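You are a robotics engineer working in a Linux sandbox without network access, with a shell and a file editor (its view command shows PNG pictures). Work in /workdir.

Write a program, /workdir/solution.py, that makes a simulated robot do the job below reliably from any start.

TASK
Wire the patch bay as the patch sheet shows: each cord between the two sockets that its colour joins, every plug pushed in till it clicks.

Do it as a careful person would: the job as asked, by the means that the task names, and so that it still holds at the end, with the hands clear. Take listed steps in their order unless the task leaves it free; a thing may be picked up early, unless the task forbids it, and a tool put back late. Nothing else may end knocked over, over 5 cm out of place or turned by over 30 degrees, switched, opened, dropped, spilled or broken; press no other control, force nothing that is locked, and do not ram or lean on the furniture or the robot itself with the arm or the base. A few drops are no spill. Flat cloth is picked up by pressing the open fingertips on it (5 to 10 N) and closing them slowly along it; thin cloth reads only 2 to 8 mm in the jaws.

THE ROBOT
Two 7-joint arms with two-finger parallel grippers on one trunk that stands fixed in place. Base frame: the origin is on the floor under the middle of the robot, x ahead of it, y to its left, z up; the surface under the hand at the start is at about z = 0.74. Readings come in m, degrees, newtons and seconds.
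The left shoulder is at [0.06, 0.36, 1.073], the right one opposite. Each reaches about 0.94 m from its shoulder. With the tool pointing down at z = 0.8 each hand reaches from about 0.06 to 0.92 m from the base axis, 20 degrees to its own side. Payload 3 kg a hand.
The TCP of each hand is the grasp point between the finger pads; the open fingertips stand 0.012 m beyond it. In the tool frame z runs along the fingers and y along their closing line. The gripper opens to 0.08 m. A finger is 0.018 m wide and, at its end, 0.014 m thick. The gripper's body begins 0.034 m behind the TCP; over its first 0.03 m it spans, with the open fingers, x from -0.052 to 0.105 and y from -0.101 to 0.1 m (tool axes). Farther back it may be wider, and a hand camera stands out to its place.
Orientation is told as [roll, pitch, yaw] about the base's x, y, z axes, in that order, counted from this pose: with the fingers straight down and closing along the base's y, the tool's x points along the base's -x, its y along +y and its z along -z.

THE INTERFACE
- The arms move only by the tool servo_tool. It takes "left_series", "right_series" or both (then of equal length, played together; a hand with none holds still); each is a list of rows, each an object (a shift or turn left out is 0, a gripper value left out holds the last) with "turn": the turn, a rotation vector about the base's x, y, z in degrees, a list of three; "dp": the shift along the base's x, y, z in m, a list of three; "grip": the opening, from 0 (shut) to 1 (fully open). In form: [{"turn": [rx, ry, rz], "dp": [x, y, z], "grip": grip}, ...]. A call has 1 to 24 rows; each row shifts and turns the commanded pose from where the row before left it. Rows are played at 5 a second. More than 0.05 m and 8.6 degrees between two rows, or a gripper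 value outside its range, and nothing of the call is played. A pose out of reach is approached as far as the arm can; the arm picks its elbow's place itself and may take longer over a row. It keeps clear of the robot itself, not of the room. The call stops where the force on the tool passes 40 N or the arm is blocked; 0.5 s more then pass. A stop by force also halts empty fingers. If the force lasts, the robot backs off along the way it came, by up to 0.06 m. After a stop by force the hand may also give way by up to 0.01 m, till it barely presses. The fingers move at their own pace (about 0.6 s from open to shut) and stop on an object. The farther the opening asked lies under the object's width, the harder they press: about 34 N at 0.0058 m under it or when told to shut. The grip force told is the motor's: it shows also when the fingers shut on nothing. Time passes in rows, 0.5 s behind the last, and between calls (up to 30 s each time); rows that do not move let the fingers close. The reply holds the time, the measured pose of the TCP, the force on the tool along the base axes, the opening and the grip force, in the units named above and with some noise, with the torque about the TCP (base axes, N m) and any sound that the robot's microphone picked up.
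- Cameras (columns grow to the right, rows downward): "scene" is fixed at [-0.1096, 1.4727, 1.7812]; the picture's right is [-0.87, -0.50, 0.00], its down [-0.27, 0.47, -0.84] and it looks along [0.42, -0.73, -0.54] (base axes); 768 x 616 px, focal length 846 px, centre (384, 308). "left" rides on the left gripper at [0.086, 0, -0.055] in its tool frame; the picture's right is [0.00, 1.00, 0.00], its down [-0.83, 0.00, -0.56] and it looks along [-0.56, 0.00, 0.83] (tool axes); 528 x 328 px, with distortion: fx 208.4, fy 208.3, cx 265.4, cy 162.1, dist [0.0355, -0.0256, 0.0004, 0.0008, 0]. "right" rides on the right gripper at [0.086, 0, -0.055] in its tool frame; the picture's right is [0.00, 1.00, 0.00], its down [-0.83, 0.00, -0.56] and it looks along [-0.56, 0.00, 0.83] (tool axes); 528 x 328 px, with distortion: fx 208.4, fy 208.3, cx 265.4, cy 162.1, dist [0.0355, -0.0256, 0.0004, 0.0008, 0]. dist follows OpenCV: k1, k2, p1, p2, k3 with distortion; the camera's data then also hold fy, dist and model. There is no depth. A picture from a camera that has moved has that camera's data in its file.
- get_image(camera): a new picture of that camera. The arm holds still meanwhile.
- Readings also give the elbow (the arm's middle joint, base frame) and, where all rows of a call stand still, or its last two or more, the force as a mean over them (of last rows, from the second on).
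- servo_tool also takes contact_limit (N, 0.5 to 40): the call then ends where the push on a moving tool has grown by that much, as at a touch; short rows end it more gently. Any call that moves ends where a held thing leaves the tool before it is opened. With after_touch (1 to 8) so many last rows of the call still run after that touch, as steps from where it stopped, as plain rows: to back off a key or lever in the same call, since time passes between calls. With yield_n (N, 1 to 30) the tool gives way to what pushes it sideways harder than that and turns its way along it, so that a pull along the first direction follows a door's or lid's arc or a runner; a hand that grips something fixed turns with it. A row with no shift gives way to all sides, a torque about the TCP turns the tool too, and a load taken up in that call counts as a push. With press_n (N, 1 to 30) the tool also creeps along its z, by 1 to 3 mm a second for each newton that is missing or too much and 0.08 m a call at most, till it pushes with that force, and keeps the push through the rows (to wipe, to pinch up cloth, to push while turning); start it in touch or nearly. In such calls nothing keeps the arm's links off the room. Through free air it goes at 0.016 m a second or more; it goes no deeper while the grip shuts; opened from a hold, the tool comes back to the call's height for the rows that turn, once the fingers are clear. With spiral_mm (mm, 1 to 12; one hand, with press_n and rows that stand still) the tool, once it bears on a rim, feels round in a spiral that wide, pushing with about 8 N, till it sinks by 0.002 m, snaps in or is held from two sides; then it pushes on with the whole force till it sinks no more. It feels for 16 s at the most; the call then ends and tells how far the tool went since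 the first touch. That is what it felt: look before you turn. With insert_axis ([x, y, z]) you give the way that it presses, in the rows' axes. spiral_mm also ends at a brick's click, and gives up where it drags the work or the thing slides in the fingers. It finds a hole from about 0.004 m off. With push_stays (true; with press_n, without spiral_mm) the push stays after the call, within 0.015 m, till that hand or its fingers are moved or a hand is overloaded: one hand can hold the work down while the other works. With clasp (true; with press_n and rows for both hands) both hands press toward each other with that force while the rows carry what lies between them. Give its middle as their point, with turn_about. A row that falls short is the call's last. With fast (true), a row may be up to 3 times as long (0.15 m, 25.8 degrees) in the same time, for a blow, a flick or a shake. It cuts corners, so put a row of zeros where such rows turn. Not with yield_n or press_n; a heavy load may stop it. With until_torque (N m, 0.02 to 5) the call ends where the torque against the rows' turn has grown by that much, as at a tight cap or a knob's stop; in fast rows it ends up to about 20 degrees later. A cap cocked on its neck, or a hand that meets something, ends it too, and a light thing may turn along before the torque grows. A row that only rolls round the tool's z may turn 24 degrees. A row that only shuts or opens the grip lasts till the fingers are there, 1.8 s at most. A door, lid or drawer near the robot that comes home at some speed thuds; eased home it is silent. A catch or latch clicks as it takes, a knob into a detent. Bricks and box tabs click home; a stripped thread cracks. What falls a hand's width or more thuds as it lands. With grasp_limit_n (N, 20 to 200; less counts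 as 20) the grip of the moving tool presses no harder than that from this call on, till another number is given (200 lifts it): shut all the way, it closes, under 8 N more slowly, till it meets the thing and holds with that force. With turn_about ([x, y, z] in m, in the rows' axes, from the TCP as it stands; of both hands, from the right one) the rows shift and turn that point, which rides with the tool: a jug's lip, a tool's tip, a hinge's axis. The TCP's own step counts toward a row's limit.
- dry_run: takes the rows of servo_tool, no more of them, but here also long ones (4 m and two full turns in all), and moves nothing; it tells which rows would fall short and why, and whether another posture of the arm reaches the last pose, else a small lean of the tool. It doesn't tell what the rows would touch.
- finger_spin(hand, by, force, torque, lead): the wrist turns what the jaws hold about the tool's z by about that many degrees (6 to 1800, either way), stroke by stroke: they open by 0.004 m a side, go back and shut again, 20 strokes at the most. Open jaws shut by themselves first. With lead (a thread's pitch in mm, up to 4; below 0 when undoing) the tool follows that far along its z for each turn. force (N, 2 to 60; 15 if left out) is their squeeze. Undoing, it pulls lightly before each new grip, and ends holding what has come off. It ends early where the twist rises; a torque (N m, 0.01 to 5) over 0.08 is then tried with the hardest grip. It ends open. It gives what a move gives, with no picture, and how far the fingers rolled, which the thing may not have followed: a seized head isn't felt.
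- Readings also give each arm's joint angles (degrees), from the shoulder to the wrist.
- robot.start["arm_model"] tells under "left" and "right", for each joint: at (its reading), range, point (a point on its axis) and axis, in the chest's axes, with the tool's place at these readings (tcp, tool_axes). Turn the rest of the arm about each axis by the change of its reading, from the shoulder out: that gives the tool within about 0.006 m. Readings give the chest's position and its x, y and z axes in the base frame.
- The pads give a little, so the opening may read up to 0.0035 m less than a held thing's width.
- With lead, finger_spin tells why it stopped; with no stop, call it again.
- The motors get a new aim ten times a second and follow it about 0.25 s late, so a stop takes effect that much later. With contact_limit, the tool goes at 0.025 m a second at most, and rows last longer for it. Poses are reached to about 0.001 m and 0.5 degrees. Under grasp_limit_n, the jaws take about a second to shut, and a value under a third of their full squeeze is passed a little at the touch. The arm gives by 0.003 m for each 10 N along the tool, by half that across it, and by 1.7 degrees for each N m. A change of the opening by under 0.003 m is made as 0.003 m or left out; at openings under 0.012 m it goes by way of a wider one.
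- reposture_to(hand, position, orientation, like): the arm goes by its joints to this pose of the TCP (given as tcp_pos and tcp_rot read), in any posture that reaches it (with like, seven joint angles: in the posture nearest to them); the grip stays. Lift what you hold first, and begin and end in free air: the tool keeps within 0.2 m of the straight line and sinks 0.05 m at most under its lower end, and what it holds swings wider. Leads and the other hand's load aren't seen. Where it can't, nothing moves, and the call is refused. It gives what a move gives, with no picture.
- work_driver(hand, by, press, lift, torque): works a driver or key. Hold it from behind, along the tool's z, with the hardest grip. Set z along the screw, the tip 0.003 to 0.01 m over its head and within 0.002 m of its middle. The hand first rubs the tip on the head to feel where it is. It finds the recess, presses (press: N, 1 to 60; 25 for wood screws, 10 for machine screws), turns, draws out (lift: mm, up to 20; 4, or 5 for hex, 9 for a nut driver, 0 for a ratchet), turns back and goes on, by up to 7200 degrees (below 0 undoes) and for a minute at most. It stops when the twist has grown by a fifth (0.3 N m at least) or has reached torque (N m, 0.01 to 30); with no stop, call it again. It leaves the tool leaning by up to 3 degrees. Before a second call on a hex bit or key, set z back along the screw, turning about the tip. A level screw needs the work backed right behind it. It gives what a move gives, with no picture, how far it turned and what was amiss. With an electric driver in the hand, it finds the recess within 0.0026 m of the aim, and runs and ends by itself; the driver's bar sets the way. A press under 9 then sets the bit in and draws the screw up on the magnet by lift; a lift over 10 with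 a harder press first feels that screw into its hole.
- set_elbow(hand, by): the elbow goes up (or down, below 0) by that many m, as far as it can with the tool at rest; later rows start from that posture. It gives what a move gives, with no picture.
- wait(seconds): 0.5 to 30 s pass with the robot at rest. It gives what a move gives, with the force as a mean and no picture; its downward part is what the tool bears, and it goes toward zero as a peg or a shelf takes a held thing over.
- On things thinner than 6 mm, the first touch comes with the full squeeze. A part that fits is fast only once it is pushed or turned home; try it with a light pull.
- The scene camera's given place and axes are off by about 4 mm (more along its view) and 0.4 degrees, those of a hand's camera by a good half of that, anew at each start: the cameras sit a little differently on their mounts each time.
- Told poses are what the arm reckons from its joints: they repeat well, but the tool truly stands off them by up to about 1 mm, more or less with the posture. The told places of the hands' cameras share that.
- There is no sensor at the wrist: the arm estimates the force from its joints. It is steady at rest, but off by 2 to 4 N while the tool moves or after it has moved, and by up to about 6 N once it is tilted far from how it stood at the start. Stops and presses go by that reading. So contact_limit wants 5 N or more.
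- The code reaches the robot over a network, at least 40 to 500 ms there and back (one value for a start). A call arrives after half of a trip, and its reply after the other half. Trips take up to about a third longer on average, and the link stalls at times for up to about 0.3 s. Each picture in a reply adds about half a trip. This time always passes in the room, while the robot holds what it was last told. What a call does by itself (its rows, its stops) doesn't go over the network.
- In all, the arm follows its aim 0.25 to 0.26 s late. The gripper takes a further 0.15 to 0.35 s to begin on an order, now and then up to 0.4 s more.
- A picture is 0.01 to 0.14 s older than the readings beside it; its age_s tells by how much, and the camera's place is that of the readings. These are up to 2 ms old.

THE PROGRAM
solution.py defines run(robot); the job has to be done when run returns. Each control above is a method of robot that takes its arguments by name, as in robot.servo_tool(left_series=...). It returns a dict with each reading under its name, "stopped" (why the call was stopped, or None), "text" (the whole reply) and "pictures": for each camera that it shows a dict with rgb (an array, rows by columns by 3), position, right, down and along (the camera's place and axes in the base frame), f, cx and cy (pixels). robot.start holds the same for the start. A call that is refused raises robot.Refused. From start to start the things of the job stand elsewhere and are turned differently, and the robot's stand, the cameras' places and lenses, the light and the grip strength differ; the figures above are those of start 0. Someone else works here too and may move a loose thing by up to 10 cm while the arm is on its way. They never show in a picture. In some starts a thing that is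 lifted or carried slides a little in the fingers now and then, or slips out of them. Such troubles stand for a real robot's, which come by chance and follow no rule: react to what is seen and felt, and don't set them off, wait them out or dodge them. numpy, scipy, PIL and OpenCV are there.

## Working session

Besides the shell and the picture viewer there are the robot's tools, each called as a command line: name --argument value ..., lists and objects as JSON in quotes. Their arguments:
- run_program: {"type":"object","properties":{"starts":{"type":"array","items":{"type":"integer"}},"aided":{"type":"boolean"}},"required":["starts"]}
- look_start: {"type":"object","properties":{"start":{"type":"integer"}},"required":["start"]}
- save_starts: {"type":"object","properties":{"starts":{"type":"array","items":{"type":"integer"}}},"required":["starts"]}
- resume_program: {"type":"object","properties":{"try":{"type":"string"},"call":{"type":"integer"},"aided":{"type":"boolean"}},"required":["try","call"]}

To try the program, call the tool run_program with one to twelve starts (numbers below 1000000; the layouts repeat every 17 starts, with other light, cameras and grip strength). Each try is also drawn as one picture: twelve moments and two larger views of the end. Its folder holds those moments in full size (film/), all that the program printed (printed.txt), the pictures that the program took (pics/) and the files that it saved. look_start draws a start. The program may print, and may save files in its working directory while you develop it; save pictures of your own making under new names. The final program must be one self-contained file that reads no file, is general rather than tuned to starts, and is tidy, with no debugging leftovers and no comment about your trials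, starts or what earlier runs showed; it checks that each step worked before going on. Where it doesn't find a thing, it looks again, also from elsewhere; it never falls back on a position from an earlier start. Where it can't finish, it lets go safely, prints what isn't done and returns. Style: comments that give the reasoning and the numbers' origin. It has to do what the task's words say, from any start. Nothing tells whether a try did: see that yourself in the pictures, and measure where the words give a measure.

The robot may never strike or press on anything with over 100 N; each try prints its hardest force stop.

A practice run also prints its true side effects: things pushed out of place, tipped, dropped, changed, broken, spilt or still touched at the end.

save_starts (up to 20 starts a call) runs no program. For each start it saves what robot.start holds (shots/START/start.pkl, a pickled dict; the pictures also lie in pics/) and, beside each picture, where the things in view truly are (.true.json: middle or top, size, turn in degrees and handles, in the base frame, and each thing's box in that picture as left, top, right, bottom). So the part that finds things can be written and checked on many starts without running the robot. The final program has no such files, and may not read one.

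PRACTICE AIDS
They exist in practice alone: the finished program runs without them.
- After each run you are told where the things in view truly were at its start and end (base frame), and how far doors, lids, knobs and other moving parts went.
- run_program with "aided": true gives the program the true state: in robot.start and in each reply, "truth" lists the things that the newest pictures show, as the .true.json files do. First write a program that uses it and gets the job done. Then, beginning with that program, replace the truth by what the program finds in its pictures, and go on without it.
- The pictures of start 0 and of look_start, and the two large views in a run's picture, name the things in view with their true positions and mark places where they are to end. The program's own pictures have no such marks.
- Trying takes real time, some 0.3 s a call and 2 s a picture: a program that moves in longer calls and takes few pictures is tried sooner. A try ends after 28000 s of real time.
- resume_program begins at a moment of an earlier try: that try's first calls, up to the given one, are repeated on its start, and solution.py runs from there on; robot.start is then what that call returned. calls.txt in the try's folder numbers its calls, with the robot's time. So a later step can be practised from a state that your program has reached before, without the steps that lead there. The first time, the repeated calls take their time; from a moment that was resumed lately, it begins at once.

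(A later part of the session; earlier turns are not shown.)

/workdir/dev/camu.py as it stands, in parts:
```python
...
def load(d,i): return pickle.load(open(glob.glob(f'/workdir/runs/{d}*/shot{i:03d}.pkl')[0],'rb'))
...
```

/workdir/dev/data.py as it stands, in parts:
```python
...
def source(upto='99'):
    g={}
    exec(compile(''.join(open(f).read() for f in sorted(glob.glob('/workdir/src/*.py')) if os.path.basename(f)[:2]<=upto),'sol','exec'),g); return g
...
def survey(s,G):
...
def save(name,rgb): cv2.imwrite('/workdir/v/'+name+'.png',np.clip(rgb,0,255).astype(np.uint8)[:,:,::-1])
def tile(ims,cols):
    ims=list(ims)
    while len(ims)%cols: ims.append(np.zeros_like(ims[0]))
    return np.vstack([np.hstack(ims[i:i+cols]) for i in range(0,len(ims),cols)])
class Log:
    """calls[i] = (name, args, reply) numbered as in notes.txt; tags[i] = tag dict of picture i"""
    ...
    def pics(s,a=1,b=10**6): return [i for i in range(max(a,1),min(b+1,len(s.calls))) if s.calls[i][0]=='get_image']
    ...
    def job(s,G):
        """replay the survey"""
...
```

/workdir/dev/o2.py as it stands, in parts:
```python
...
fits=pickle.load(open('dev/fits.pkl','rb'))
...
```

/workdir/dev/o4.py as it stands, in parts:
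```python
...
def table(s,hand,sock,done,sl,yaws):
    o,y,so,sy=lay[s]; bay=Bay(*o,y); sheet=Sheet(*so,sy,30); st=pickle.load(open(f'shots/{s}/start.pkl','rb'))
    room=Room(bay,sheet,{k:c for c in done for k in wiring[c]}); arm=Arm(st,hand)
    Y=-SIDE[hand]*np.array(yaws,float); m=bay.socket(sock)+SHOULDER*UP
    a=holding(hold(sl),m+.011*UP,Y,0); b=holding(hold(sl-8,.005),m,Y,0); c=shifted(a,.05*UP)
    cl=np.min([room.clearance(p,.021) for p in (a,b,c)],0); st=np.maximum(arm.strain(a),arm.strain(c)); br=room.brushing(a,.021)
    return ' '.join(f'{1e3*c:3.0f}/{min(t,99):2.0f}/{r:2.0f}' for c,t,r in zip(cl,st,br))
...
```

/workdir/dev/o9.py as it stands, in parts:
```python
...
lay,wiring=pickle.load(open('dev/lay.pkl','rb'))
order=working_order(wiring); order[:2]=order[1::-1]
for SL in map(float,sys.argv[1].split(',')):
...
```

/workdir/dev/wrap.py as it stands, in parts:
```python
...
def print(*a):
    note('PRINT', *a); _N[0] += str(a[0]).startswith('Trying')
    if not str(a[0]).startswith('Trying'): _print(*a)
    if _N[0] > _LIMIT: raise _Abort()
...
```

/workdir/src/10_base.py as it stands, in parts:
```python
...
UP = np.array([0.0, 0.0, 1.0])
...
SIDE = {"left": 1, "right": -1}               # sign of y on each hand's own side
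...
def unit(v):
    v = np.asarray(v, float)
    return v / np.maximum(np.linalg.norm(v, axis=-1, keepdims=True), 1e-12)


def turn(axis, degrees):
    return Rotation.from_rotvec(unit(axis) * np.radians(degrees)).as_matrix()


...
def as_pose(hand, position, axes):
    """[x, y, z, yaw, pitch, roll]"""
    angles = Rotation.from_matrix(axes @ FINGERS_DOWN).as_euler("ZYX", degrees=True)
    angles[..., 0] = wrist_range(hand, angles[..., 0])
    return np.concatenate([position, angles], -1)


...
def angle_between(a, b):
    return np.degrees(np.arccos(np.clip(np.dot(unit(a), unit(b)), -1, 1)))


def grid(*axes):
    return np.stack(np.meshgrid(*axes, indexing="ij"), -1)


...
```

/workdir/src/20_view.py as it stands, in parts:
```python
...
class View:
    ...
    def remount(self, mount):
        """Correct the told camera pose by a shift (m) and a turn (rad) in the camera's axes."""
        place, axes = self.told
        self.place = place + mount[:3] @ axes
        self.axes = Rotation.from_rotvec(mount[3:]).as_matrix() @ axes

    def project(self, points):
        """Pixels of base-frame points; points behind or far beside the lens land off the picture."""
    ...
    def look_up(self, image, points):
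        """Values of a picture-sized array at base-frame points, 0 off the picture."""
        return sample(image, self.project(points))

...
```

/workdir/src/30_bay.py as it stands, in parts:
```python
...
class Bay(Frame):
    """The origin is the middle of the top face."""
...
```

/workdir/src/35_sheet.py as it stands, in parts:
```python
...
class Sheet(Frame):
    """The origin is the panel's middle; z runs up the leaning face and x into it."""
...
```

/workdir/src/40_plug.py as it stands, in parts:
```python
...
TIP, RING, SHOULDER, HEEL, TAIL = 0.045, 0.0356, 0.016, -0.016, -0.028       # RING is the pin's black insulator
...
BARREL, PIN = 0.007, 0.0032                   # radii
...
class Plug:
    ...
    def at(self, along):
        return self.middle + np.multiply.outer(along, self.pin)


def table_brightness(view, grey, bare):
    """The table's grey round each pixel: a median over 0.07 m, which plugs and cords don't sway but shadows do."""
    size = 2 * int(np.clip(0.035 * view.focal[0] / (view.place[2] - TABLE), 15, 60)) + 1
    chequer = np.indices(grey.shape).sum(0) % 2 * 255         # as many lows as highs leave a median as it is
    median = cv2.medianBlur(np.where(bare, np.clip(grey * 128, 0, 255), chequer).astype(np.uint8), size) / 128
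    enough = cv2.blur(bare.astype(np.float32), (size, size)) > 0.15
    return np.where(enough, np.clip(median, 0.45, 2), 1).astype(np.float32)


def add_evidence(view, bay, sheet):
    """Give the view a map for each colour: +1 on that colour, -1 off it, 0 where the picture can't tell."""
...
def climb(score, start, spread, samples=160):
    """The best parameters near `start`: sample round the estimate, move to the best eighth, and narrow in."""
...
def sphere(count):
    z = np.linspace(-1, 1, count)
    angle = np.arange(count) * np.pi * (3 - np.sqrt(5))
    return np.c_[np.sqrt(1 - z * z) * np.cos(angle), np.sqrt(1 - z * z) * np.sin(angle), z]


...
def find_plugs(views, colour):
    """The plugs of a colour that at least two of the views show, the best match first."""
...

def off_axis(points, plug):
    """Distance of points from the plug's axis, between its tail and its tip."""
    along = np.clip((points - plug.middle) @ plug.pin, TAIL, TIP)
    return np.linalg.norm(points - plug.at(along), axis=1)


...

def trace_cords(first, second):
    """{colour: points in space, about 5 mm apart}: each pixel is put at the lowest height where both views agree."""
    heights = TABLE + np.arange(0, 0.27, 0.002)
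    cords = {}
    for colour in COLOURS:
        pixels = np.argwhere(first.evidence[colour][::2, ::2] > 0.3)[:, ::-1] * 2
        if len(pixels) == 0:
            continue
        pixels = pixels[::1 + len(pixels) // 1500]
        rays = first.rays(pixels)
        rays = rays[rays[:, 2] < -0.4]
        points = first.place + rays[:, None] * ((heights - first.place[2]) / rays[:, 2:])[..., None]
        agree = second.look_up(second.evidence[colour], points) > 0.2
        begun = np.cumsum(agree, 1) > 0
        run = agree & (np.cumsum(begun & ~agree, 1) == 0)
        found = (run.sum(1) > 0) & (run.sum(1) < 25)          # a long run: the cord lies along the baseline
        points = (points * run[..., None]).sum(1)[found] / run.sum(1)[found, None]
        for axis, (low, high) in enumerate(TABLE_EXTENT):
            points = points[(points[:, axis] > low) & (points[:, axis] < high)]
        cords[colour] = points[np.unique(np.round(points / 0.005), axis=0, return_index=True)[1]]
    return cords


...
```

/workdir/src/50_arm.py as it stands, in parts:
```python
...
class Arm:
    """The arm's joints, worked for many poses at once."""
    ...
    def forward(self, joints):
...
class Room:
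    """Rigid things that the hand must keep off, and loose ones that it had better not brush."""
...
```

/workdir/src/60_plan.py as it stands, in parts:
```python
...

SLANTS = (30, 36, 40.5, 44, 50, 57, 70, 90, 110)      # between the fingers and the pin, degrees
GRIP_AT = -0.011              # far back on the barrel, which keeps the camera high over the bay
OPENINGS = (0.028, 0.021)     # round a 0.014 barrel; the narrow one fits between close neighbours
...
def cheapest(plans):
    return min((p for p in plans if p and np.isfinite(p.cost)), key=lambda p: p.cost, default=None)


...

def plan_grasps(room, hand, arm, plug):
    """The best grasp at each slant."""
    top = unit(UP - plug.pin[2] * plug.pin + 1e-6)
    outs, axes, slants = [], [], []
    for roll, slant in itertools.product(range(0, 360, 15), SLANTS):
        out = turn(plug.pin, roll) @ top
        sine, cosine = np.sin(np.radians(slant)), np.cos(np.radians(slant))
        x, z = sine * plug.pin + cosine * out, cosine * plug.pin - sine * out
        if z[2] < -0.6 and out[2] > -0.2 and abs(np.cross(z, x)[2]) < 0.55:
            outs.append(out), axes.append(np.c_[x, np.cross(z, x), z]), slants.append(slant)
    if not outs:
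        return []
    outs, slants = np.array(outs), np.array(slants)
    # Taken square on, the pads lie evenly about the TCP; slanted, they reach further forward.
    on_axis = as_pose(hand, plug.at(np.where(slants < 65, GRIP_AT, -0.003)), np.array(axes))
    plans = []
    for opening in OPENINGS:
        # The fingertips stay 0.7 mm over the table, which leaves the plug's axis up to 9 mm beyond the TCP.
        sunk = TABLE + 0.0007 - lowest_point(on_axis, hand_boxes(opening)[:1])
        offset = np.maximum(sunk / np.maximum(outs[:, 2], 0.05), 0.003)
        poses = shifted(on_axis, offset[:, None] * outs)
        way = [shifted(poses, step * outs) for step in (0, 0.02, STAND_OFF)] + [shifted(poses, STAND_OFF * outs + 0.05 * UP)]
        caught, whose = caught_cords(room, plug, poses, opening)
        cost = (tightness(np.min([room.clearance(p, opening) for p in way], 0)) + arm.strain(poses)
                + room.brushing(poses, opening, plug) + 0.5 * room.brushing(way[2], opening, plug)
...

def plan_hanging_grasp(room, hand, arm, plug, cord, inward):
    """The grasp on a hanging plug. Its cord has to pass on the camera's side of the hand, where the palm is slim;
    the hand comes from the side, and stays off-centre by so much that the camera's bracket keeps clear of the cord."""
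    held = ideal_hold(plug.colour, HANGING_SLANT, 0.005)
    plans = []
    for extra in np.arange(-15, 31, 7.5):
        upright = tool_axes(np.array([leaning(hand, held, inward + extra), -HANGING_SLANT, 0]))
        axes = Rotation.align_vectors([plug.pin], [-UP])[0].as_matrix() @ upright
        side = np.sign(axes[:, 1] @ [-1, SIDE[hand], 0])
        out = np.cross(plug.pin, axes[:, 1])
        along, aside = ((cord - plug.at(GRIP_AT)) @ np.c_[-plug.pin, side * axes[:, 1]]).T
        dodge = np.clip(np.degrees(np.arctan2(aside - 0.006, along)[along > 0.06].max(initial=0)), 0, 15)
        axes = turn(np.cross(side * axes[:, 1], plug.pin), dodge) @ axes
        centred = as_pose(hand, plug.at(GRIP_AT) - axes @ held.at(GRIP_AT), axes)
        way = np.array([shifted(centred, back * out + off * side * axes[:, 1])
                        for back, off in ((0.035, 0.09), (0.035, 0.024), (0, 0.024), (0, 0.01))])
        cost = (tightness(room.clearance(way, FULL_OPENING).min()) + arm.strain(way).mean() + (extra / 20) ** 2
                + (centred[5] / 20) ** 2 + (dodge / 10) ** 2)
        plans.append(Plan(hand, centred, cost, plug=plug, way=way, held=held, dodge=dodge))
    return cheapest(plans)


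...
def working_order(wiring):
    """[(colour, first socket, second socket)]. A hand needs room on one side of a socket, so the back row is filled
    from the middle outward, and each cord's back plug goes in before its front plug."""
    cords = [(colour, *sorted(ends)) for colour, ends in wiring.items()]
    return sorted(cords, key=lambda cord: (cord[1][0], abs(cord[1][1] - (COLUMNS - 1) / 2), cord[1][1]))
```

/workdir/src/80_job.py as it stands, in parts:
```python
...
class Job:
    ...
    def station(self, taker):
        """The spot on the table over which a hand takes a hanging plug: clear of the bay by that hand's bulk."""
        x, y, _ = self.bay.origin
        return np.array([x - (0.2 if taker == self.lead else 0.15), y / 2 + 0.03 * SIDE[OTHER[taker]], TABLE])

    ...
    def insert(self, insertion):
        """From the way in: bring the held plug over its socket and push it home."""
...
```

View /workdir/v/m.png

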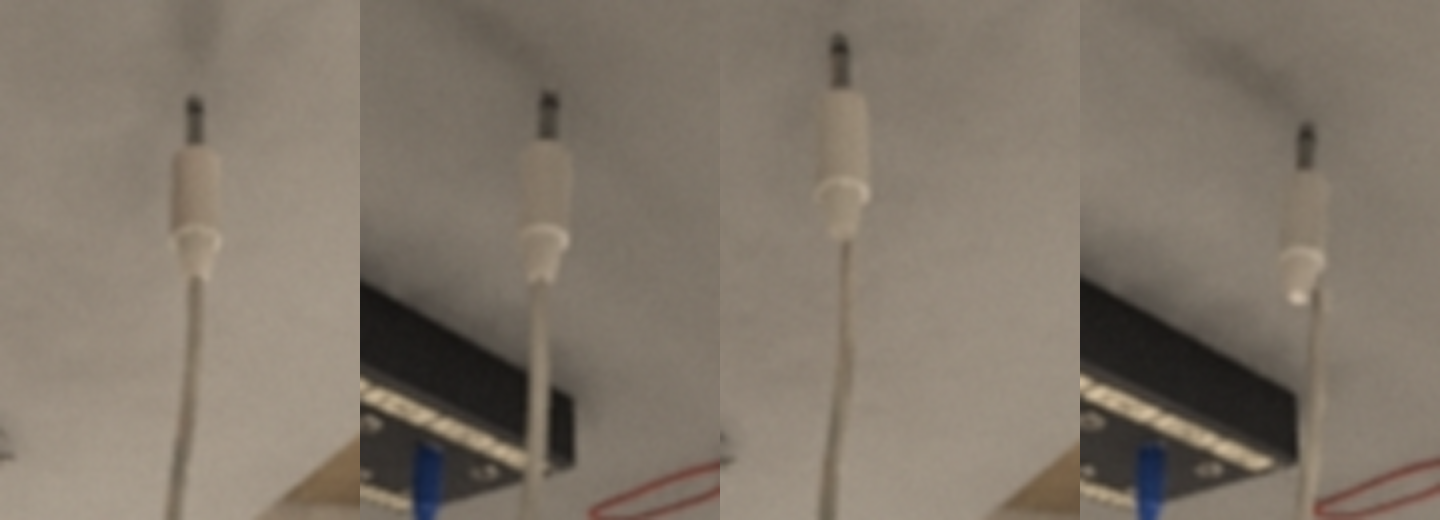

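```bash
cd /workdir && ls dev runs | tr '\n' ' '; echo; head -30 dev/o4.py; python - <<'E'
import pickle,glob
for f in glob.glob('/workdir/dev/*.pkl'):
    d=pickle.load(open(f,'rb')); print(f,type(d),len(d), (list(d.keys())[:20] if isinstance(d,dict) else ''))
E
```

```text
dev: build.sh camu.py cases9.pkl data.py e1.py e2.py e3.py e4.py e5.py e6.py exp_hand.py fits.pkl h1.py h2.py hb.py lay.pkl lib0.py lv.py mkcases.py mont.py n.sh o1.py o2.py o3.py o4.py o5.py o6.py o7.py o8.py o9.py r1.py r2.py t1.py t10.py t11.py t12.py t13.py t2.py t3.py t4.py t5.py t6.py t7.py t8.py t9.py w1.py wrap.py x1.py z1.py z2.py z3.py  runs: 002_start16 003_start16 004_start16 005_start1 006_start0 006_start1 006_start2 006_start3 006_start4 006_start5 006_start6 006_start7 006_start8 007_start10 007_start11 007_start12 007_start13 007_start14 007_start15 007_start16 007_start9 008_start3 009_start11 009_start16 009_start5 010_start5 011_start5 012_start0 012_start13 012_start3 012_start5 012_start7 012_start9 013_start0 013_start11 013_start13 013_start3 014_start0 014_start11 014_start13 014_start3 015_start0 
from data import *
import time
G=source('60'); globals().update({k:v for k,v in G.items() if not k.startswith('__')})
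lay,wiring=pickle.load(open('dev/lay.pkl','rb'))
def hold(sl,off=.008):
    s=np.radians(sl); pin,out=np.array([np.sin(s),0,np.cos(s)]),np.array([np.cos(s),0,-np.sin(s)])
    return Plug('x',.011*pin-off*out,pin)
def table(s,hand,sock,done,sl,yaws):
    o,y,so,sy=lay[s]; bay=Bay(*o,y); sheet=Sheet(*so,sy,30); st=pickle.load(open(f'shots/{s}/start.pkl','rb'))
    room=Room(bay,sheet,{k:c for c in done for k in wiring[c]}); arm=Arm(st,hand)
    Y=-SIDE[hand]*np.array(yaws,float); m=bay.socket(sock)+SHOULDER*UP
    a=holding(hold(sl),m+.011*UP,Y,0); b=holding(hold(sl-8,.005),m,Y,0); c=shifted(a,.05*UP)
    cl=np.min([room.clearance(p,.021) for p in (a,b,c)],0); st=np.maximum(arm.strain(a),arm.strain(c)); br=room.brushing(a,.021)
    return ' '.join(f'{1e3*c:3.0f}/{min(t,99):2.0f}/{r:2.0f}' for c,t,r in zip(cl,st,br))
for name,hand,sock,done,yaws in (('b5 after green','right',(0,4),['green'],[90,105,120,135,150]),('b4 after blue','left',(0,3),['blue'],[0,90,120,135,150]),
    ('f1 right','right',(1,0),['green','blue','white'],[-15,0,15,30,45]),('f8 left','left',(1,7),['green','blue'],[-15,0,15,30,45])):
    print(name,yaws)
    for s in (0,2,3,5,8,11,13): print('  ',s,table(s,hand,sock,done,41,yaws))
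/workdir/dev/cases9.pkl <class 'list'> 71 
/workdir/dev/fits.pkl <class 'dict'> 17 [0, 1, 2, 3, 4, 5, 6, 7, 8, 9, 10, 11, 12, 13, 14, 15, 16]
/workdir/dev/lay.pkl <class 'tuple'> 2 
```

```bash
cd /workdir && head -22 dev/o2.py; echo ----; head -22 dev/t9.py; python - <<'E'
import sys; sys.path.insert(0,'/workdir/dev')
from data import *
G=source(); V=survey(3,G); print([(v.tag,v.hand,v.place.round(2)) for v in V]); f=pickle.load(open('/workdir/dev/fits.pkl','rb')); print(f[3])
E
```

```text
from data import *
G=source(); globals().update({k:v for k,v in G.items() if not k.startswith('__')})
fits=pickle.load(open('dev/fits.pkl','rb'))
yaws=np.arange(-135,136,15.)
print(' '*22+' '.join('%4d'%y for y in yaws))
for s in (3,13,9,8,0):
    V=survey(s,G)
    for v in V: v.remount(fits[s][2][v.hand])
    st=pickle.load(open(f'shots/{s}/start.pkl','rb')); bay=Bay(*fits[s][0],fits[s][1]); sheet,w=(read_sheet(V[4]) or read_sheet(V[5]))
    print(s,bay.origin,sheet.origin,round(sheet.yaw))
    room=Room(bay,sheet,{},[],{})
    for hand,col in (('left',3),('right',3),('left',4),('right',4),('left',0),('right',7)):
        arm=Arm(st,hand); poses=holding(usual_hold('red'),bay.socket((0,col))+SHOULDER*UP,wrist_range(hand,yaws),0)
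        c=arm.strain(poses); cl=room.clearance(poses,.021)
        print('%-6s b%d'%(hand,col+1),' '*11,' '.join('   .' if not np.isfinite(x) else '   #' if k<.004 else '%4.1f'%x for x,k in zip(c,cl)))
----
from data import *
import time
G=source(); C=pickle.load(open(sys.argv[1],'rb')); D=[];A=[]; sc=np.array([1e3,1e3,1e3,57.3,57.3])
for c in C:
    if c['tag'] not in('grasped','hover'): continue
    v=G['View'](c['pic'],c['hand'],c['reading'],c['mount']); held=G['Plug'](c['colour'],c['middle'],c['pin'])
    if G['slant_of'](held)>65: continue
    if c['tag']=='grasped':
        ref=v; t0=time.time(); b0,m0=G['find_slip'](ref,v.rgb,held); h0=held; dt=time.time()-t0
        mine=v.tcp+v.tool@held.at(0.0085); tt=[t for t in c['truth'] if t['name']==c['colour']+' cord plug']; tr=None
        if tt:
            t=min(tt,key=lambda t:np.linalg.norm(mine-t['centre'])); cen=(np.array(t['centre'])-v.tcp)@v.tool
            sw=np.radians(t['tilt']-G['angle_between'](v.tool@held.pin,[0,0,-1])); out=np.cross([0,1,0],held.pin)
            tip=cen+0.0365*(np.cos(sw)*held.pin+np.sin(sw)*out); m,p=G['slipped'](held,b0); e=tip-(m[0]+0.045*p[0]); tr=np.array([e@held.pin*1e3,e@out*1e3,(sw-b0[3])*57.3])
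            if np.abs(tr).max()<30: A.append(tr)
        continue
    b,m=G['find_slip'](ref,v.rgb,h0); d=b-b0
    mm,pp=G['slipped'](h0,d); tip=(mm[0]+0.045*pp[0]-h0.at(0.045))@np.cross([0,1,0],h0.pin)*1e3
    if abs(d[3])<0.3: D.append([*(d*sc),tip])
    print(c['run'][9:],c['i'],c['hand'][0],c['colour'][:3],'%.0f match %.1f %.1f'%(G['slant_of'](h0),m0,m),'ref',np.round(b0*sc,1),'change',np.round(d*sc,1),'tip %.1f'%tip,'abs err',None if tr is None else tr.round(1))
print('change median',np.median(D,0).round(1),'sd',np.std(D,0).round(1),'abs',np.median(A,0).round(1),np.std(A,0).round(1),dt)
[('side', 'left', array([0.56, 0.4 , 1.1 ])), ('side', 'right', array([ 0.56, -0.4 ,  1.1 ])), ('bay', 'left', array([0.55, 0.17, 1.1 ])), ('bay', 'right', array([ 0.55, -0.17,  1.1 ])), ('sheet', 'left', array([0.58, 0.17, 1.15])), ('sheet', 'right', array([ 0.58, -0.17,  1.15])), ('along', 'left', array([0.6 , 0.22, 1.05])), ('diag', 'left', array([0.58, 0.03, 1.07])), ('along', 'right', array([ 0.6 , -0.22,  1.05])), ('diag', 'right', array([ 0.58, -0.03,  1.07]))]
(array([ 0.7105, -0.0508,  0.7885]), np.float64(-0.082475464975421), {'left': array([0.0018, 0.0011, 0.0017, 0.0017, 0.0005, 0.0003]), 'right': array([ 0.0018, -0.0013, -0.0038,  0.0044,  0.002 , -0.0008])})
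```

```bash
cd /workdir && sed -i 's/; order\[:2\]=order\[1::-1\]//' dev/o9.py && python dev/o9.py -56,-75 0 2 3 8 9 11 13 14 && python - <<'E'
p='src/60_plan.py'; s=open(p).read()
a=s.index('def plan_grasps'); b=s.index('def plan_hanging_grasp')
new='''def plan_grasps(room, hand, arm, plug):
    """The best grasp at each slant."""
    top = unit(UP - plug.pin[2] * plug.pin + 1e-6)
    outs, axes, slants = [], [], []
    for roll, slant in itertools.product(range(0, 360, 15), SLANTS):
        out = turn(plug.pin, roll) @ top
        sine, cosine = np.sin(np.radians(abs(slant))), np.cos(np.radians(slant))
        x, z = np.sign(slant) * (sine * plug.pin + cosine * out), cosine * plug.pin - sine * out
        if z[2] < -0.6 and out[2] > -0.2 and abs(np.cross(z, x)[2]) < 0.55:
            outs.append(out), axes.append(np.c_[x, np.cross(z, x), z]), slants.append(slant)
    if not outs:
        return []
    outs, slants = np.array(outs), np.array(slants)
    # Taken square on, the pads lie evenly about the TCP; slanted, they reach further forward.
    on_axis = as_pose(hand, plug.at(np.where(np.abs(slants) < 80, GRIP_AT, -0.003)), np.array(axes))
'''+s[s.index('    plans = []\n    for opening in OPENINGS'):b]
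s=s[:a]+new+s[b:]
s=s.replace("SLANTS = (30, 36, 40.5, 44, 50, 57, 70, 90, 110) ","SLANTS = (-56, -65, -74, -90, -110, 50, 70, 90, 110) ")
open(p,'w').write(s)
E
cat > dev/o10.py <<'E'
from data import *
G=source('60'); globals().update({k:v for k,v in G.items() if not k.startswith('__')})
fits=pickle.load(open('dev/fits.pkl','rb')); lay,wiring=pickle.load(open('dev/lay.pkl','rb'))
try: C=pickle.load(open('dev/stock.pkl','rb'))
except Exception: C={}
for s in map(int,sys.argv[1:]):
    o,y,so,sy=lay[s]; bay=Bay(*o,y); sheet=Sheet(*so,sy,30); st=pickle.load(open(f'shots/{s}/start.pkl','rb')); arms={h:Arm(st,h) for h in SIDE}
    if s not in C:
        V=survey(s,G)
        for v in V: v.remount(fits[s][2][v.hand]); add_evidence(v,bay,sheet)
        loose=[];cords={}
        for pair,cols in (((0,2),('green','red','white')),((1,3),('blue','orange','yellow'))):
            W=[V[i] for i in pair]; tc=trace_cords(*W)
            for c in cols: loose+=[(c,p.middle,p.pin) for p in find_plugs(W,c)[:2] if p.score>.5]; cords[c]=tc.get(c,np.zeros((0,3)))
        C[s]=loose,cords; pickle.dump(C,open('dev/stock.pkl','wb'))
    loose=[Plug(*p) for p in C[s][0]]; cords=dict(C[s][1]); seated={}; out=[]
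    for c,a,b in working_order(wiring):
        lead='left' if a[1]<4 else 'right'; room=Room(bay,sheet,seated,loose,cords)
        g=[g for p in loose if p.colour==c for h in SIDE for g in plan_grasps(room,h,arms[h],p)]
        best=[cheapest(x for x in g if f(x)) for f in (lambda x:x.hand==lead and x.slant==-56,lambda x:x.hand!=lead and -76<x.slant<0,lambda x:True)]
        out.append(c[:2]+' '+'/'.join('  - ' if x is None else '%4.1f'%min(x.cost,99) for x in best))
        loose=[p for p in loose if p.colour!=c]; cords.pop(c,None); seated[a]=seated[b]=c
    print(f'{s:2d}',' | '.join(out),flush=True)
E
time python dev/o10.py $(seq 0 16)
```

```text
slant -56.0
 0 [0.66 0.1 ] Lb4@105 18/0/0|Rf6@-30 22/1/0|Rb5@120 18/0/0|Lf2@-38 20/1/0|Rb6@105 18/0/0|Lf8@-30 23/1/0|Lb2@105 18/0/0|Rf1@ -8 10/1/0|Lb1@105 22/0/0|Rf3@  8 10/1/0|Rb8@105 22/0/0|Lf5@  8 10/2/0
 2 [0.61 0.05] Lb4@105 18/0/0|Rf6@-30 22/1/0|Rb5@120 18/0/0|Lf2@-38 19/1/0|Rb6@105 18/0/0|Lf8@-22 23/1/0|Lb2@105 18/0/0|Rf1@-30 10/0/0|Lb1@105 22/0/0|Rf3@  8 10/1/0|Rb8@105 22/0/0|Lf5@  8 10/2/0
 3 [ 0.71 -0.05] Lb4@105 18/0/0|Rf6@-38 19/1/0|Rb5@112 12/0/0|Lf2@-30 22/1/0|Rb6@105 18/0/0|Lf8@ -8 23/1/0|Lb2@105 18/0/0|Rf1@-38 12/0/0|Lb1@105 22/0/0|Rf3@  8 10/2/0|Rb8@105 22/0/0|Lf5@  8 10/1/0
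 8 [ 0.66 -0.1 ] Lb4@105 18/0/0|Rf6@-38 19/1/0|Rb5@120 18/0/0|Lf2@-30 22/1/0|Rb6@105 18/0/0|Lf8@ -8 23/1/0|Lb2@105 18/0/0|Rf1@-38 12/1/0|Lb1@105 22/0/0|Rf3@  8 10/2/0|Rb8@105 22/0/0|Lf5@  8 10/1/0
 9 [ 0.61 -0.05] Lb4@105 18/0/0|Rf6@-38 19/1/0|Rb5@120 18/0/0|Lf2@-30 23/1/0|Rb6@105 18/0/0|Lf8@-22 23/1/0|Lb2@105 18/0/0|Rf1@-38 12/1/0|Lb1@105 22/0/0|Rf3@  8 10/2/0|Rb8@105 22/0/0|Lf5@  8 10/1/0
11 [ 0.61 -0.05] Lb4@105 18/0/0|Rf6@-38 19/1/0|Rb5@112 12/0/0|Lf2@-30 22/1/0|Rb6@105 18/0/0|Lf8@-22 23/1/0|Lb2@105 18/0/0|Rf1@-38 12/1/0|Lb1@105 22/0/0|Rf3@  8 10/2/0|Rb8@105 14/0/0|Lf5@  8 10/1/0
13 [0.61 0.15] Lb4@ 98 18/0/0|Rf6@-22 23/1/0|Rb5@120 18/0/0|Lf2@-38 19/1/0|Rb6@105 18/0/0|Lf8@-30 23/1/0|Lb2@ 82  8/1/0|Rf1@ -8 10/1/0|Lb1@ 82  5/0/0|Rf3@  8 10/1/0|Rb8@105 22/0/0|Lf5@  0  7/2/0
14 [ 0.61 -0.05] Lb4@105 18/0/0|Rf6@-38 19/1/0|Rb5@120 18/0/0|Lf2@-30 22/1/0|Rb6@105 18/0/0|Lf8@-22 23/1/0|Lb2@105 18/0/0|Rf1@-38 12/1/0|Lb1@105 22/0/0|Rf3@  8 10/2/0|Rb8@105 22/0/0|Lf5@  8 10/1/0
slant -75.0
 0 [0.66 0.1 ] Lb4 ----------|Rf6@-15 15/1/0|Rb5 ----------|Lf2@-15 14/2/0|Rb6 ----------|Lf8@-15 14/1/0|Lb2 ----------|Rf1@ -8 11/1/0|Lb1@105 18/0/0|Rf3@  8 11/2/0|Rb8@ 98 20/1/0|Lf5@  0  9/2/0
 2 [0.61 0.05] Lb4 ----------|Rf6@-15 15/1/0|Rb5 ----------|Lf2@-15 14/2/0|Rb6 ----------|Lf8@-15 14/1/0|Lb2 ----------|Rf1@-22 10/1/0|Lb1@105 18/0/0|Rf3@  0  9/1/0|Rb8@ 98 21/1/0|Lf5@  0  9/2/0
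 3 [ 0.71 -0.05] Lb4 ----------|Rf6@-15 15/2/0|Rb5 ----------|Lf2@-15 14/1/0|Rb6 ----------|Lf8@ -8 18/1/0|Lb2 ----------|Rf1@-22 10/1/0|Lb1@105 18/0/0|Rf3@  0  9/2/0|Rb8@105 18/0/0|Lf5@  0  9/2/0
 8 [ 0.66 -0.1 ] Lb4 ----------|Rf6@-15 15/2/0|Rb5 ----------|Lf2@-15 14/1/0|Rb6 ----------|Lf8@ -8 18/1/0|Lb2 ----------|Rf1@-22 10/1/0|Lb1@105 18/0/0|Rf3@  0  9/2/0|Rb8@105 18/0/0|Lf5@  0  9/1/0
 9 [ 0.61 -0.05] Lb4 ----------|Rf6@-15 15/1/0|Rb5 ----------|Lf2@-15 14/1/0|Rb6 ----------|Lf8@-15 14/1/0|Lb2 ----------|Rf1@-22 10/1/0|Lb1@105 18/0/0|Rf3@  0  9/2/0|Rb8@105 18/0/0|Lf5@  0  9/1/0
11 [ 0.61 -0.05] Lb4 ----------|Rf6@-15 15/1/0|Rb5 ----------|Lf2@-15 14/1/0|Rb6 ----------|Lf8@-15 14/1/0|Lb2 ----------|Rf1@-22 10/1/0|Lb1@105 18/0/0|Rf3@  0  9/2/0|Rb8@ 90 13/1/0|Lf5@  0  9/1/0
13 [0.61 0.15] Lb4 ----------|Rf6@-15 15/1/0|Rb5 ----------|Lf2@-15 14/2/0|Rb6 ----------|Lf8@-15 14/1/0|Lb2 ----------|Rf1@  0  9/1/0|Lb1 ----------|Rf3@  8 11/1/0|Rb8@112 13/0/0|Lf5@  0  9/2/0
14 [ 0.61 -0.05] Lb4 ----------|Rf6@-15 15/1/0|Rb5 ----------|Lf2@-15 14/1/0|Rb6 ----------|Lf8@-15 14/1/0|Lb2 ----------|Rf1@-22 10/1/0|Lb1@105 18/0/0|Rf3@  0  9/2/0|Rb8@105 18/0/0|Lf5@  0  9/1/0
 0 gr  3.1/ 0.7/ 0.7 | bl   - / 3.1/ 0.0 | wh   - / 2.1/ 2.0 | ye   - / 1.4/ 1.4 | re  3.7/  - / 0.7 | or  3.7/ 1.4/ 0.7
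 1 gr  3.0/  - / 0.0 | bl   - /  - / 1.4 | wh   - / 1.8/ 1.7 | ye   - / 1.1/ 0.7 | re  4.8/  - / 1.4 | or  5.1/ 2.5/ 2.1
 2 gr  3.1/  - / 0.0 | bl   - / 2.4/ 1.4 | wh   - / 2.5/ 2.0 | ye   - / 2.3/ 2.3 | re  3.0/  - / 0.5 | or  3.7/ 2.1/ 0.7
 3 gr   - /  - / 0.7 | bl  3.1/ 2.0/ 0.7 | wh   - / 1.1/ 1.1 | ye   - / 1.4/ 1.4 | re  2.9/  - / 0.0 | or  4.4/  - / 1.5
 4 gr  2.8/ 0.0/ 0.0 | bl  3.1/ 0.7/ 0.0 | wh   - / 2.8/ 2.8 | ye   - / 0.0/ 0.0 | re  3.5/ 2.4/ 0.7 | or  2.8/  - / 0.0
 5 gr  2.9/ 7.5/ 0.0 | bl  3.0/ 0.0/ 0.0 | wh   - / 1.0/ 0.9 | ye   - / 0.8/ 0.7 | re  3.1/  - / 0.0 | or  3.6/  - / 0.7
 6 gr  3.1/ 0.8/ 0.7 | bl  3.8/ 1.5/ 1.5 | wh   - / 1.4/ 1.4 | ye   - / 2.1/ 2.1 | re   - /  - / 0.0 | or  3.6/  - / 0.7
 7 gr   - /  - / 6.6 | bl  3.2/ 2.9/ 1.5 | wh   - / 3.5/ 3.2 | ye  3.2/ 0.8/ 0.3 | re  4.7/  - / 1.7 | or  4.1/  - / 1.2
 8 gr   - /  - / 1.5 | bl  4.4/ 2.5/ 0.0 | wh   - / 0.7/ 0.7 | ye   - / 0.7/ 0.7 | re  2.4/ 0.0/ 0.0 | or  2.9/  - / 0.0
 9 gr  5.2/ 1.8/ 1.8 | bl   - /  - / 0.0 | wh   - / 1.6/ 1.6 | ye   - / 0.7/ 0.7 | re  3.2/ 0.0/ 0.0 | or  2.4/  - / 0.0
10 gr  3.7/ 0.7/ 0.7 | bl   - /  - / 6.1 | wh   - / 0.8/ 0.7 | ye   - / 0.0/ 0.0 | re  2.4/  - / 0.0 | or  4.7/  - / 1.7
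11 gr  2.4/  - / 1.8 | bl  3.2/  - / 0.8 | wh   - / 1.4/ 1.4 | ye   - / 1.9/ 1.4 | re  3.0/ 8.1/ 0.0 | or  2.9/  - / 0.0
12 gr  3.9/  - / 0.7 | bl  5.6/ 2.4/ 2.4 | wh   - / 1.1/ 1.0 | ye   - / 0.0/ 0.0 | re  3.7/  - / 0.7 | or  3.0/  - / 0.0
13 gr  2.4/ 0.6/ 0.0 | bl   - /  - / 2.7 | wh   - / 3.0/ 2.1 | ye  4.2/ 1.4/ 0.9 | re  3.9/  - / 1.0 | or  4.3/ 1.4/ 1.4
14 gr  7.5/  - / 4.9 | bl   - /  - / 0.1 | wh   - / 2.0/ 1.6 | ye   - / 0.0/ 0.0 | re  2.4/ 0.0/ 0.0 | or  2.9/  - / 0.0
15 gr   - /  - / 0.7 | bl   - /  - / 2.5 | wh   - / 4.8/ 4.8 | ye   - / 1.3/ 0.7 | re  2.9/  - / 0.0 | or  2.7/  - / 0.0
16 gr  2.4/ 0.9/ 0.0 | bl   - /  - / 1.4 | wh   - / 3.5/ 2.1 | ye   - / 0.8/ 0.7 | re  3.8/  - / 0.8 | or  3.1/ 2.6/ 0.0
real	0m56.795s
user	1m9.178s
sys	0m0.336s
```

```bash
cd /workdir && mkdir -p old/src_014 && cp src/*.py old/src_014/ && python - <<'E'
p='src/40_plug.py'; s=open(p).read()
a=s.index('def off_axis'); b=s.index('def trace_cords')
new='''def find_hanging_white(views, spot):
    """Hanging, a white barrel is as grey as the table. What shows is its dark pin and the lit rim of its heel."""
    maps = []
    for view in views:
        ratio = cv2.GaussianBlur(view.grey, (0, 0), 0.6) / np.maximum(local_median(view.grey, 25), 0.6)
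        plain = view.known * (1 - view.coloured) * (ndimage.minimum_filter(local_median(view.grey, 15), 9) > 0.65)
        maps.append([np.float32(plain * np.clip(x, 0, 1)) for x in ((0.9 - ratio) / 0.35, (ratio - 1.03) / 0.25)])
        view.evidence["white"] = np.float32(plain * np.clip(np.abs(ratio - 1) / 0.05 - 1, -1, 1))     # for its cord

    def score(poses):
        middles, pins, total = poses[:, None, :3], unit(poses[:, None, 3:]), 0
        for view, (dark, light) in zip(views, maps):
            sight = unit(middles - view.place)
            across = unit(np.cross(pins, sight))
            near = np.cross(pins, across)
            hidden = BARREL * np.abs((sight * pins).sum(2) / (sight * near).sum(2))[..., None]    # by the barrel's rim
            root, tip = middles + (SHOULDER + hidden) * pins, middles + TIP * pins
            bar = root + np.linspace(0.1, 0.9, 6)[:, None] * (tip - root)
            around = [bar + 1.6 * PIN * across, bar - 1.6 * PIN * across, root - 0.002 * pins, tip + 0.003 * pins]
            arc = np.radians(np.linspace(-80, 80, 7))[:, None]
            rim = middles + HEEL * pins + 0.0062 * (np.cos(arc) * near + np.sin(arc) * across)
            total = total + view.look_up(dark, bar).mean(1) - sum(view.look_up(dark, p).mean(1) for p in around) / 3
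            total = total + (view.look_up(light, rim) - view.look_up(light, rim + 0.004 * pins)).mean(1)
        return total / (1.5 * len(views))

    points = (spot + grid(*[np.arange(-0.07, 0.07, 0.002)] * 2, np.arange(-0.055, 0.02, 0.003))).reshape(-1, 3)
    darkness = np.min([view.look_up(cv2.GaussianBlur(dark, (0, 0), 2), points) for view, (dark, _) in zip(views, maps)], 0)
    pins = np.tile(sphere(3000)[:400], (5, 1))                    # up to 43 degrees off plumb
    poses = np.c_[points[darkness.argmax()] - np.repeat(np.linspace(0.027, 0.043, 5), 400)[:, None] * pins, pins]
    pose = climb(score, poses[score(poses).argmax()], np.repeat([0.0015, 0.04], 3))
    return Plug("white", pose[:3], pose[3:], score(pose[None])[0])


def off_axis(points, plug):
    """Distance of points from the plug's axis, between its tail and its tip."""
    along = np.clip((points - plug.middle) @ plug.pin, TAIL, TIP)
    return np.linalg.norm(points - plug.at(along), axis=1)


def follow_cord(views, plug):
    """The first 0.2 m of a hanging plug's cord, step by step: where the pictures show it, and else straight up."""
    soft = [cv2.GaussianBlur(view.evidence[plug.colour], (0, 0), 1.2) for view in views]
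    bends = 0.1 * grid(*[np.arange(-4, 5)] * 3).reshape(-1, 3)
    points, onward = [plug.at(TAIL)], -plug.pin
    for _ in range(25):
        ways = unit(onward + bends)
        seen = sum(view.look_up(image, points[-1] + 0.008 * ways) for view, image in zip(views, soft))
        best = ways[(seen - 0.5 * (bends ** 2).sum(1) + 0.5 * ways[:, 2]).argmax()]
        points.append(points[-1] + 0.008 * best)
        onward = unit(onward + best)
    return np.array(points)


'''
s=s[:a]+new+s[b:]
s=s.replace('''def table_brightness(view, grey, bare):''','''def local_median(grey, size):
    return cv2.medianBlur(np.clip(grey * 128, 0, 255).astype(np.uint8), size) / np.float32(128)


def table_brightness(view, grey, bare):''')
s=s.replace('''    chequer = np.indices(grey.shape).sum(0) % 2 * 255         # as many lows as highs leave a median as it is
    median = cv2.medianBlur(np.where(bare, np.clip(grey * 128, 0, 255), chequer).astype(np.uint8), size) / 128
''','''    chequer = np.indices(grey.shape).sum(0) % 2 * 2           # as many lows as highs leave a median as it is
    median = local_median(np.where(bare, grey, chequer), size)
''')
open(p,'w').write(s)
E
cat > dev/w2.py <<'E'
from data import *
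import time
G=source(); globals().update({k:v for k,v in G.items() if not k.startswith('__')}); G['note']=lambda *a:None
L=Log(sys.argv[1]); j=L.job(G); ims=[]
for a in map(int,sys.argv[2:]):
    ids=L.pics(a)[:2]; V=[L.view(i,G,j.rig.mounts) for i in ids]
    for v in V: add_evidence(v,j.bay,j.sheet)
    tr=min((t for t in L.calls[ids[1]][2]['truth'] if t['name']=='white cord plug'),key=lambda t:t['centre'][2]); j.lead='right'
    spot=j.station('right')+.07*UP; t0=time.time(); p=find_hanging_white(V,spot); C=follow_cord(V,p)
    print(a,round(p.score,2),(p.at(.008)-tr['centre'])*1e3,tr.get('tilt'),angle_between(p.pin,-UP).round(1),time.time()-t0)
    for v in V:
        im=cv2.resize(v.rgb,None,fx=2,fy=2,interpolation=cv2.INTER_CUBIC)
        for q in v.project(np.r_[p.at([TIP,SHOULDER,HEEL]),C])*2+.5: cv2.circle(im,tuple(q.astype(int)),1,(255,0,0),-1)
        ims.append(im[150:650,400:700])
save('m',tile(ims,6))
E
python dev/w2.py 014_start0 193 205 241
```

```text
193 0.7 [0.6936 0.4834 1.2349] 3 3.4 0.0653679370880127
205 0.72 [0.8677 0.0189 0.3755] 3 2.4 0.06707024574279785
241 0.7 [1.6906 0.3113 0.8845] 3 3.6 0.06613922119140625
```

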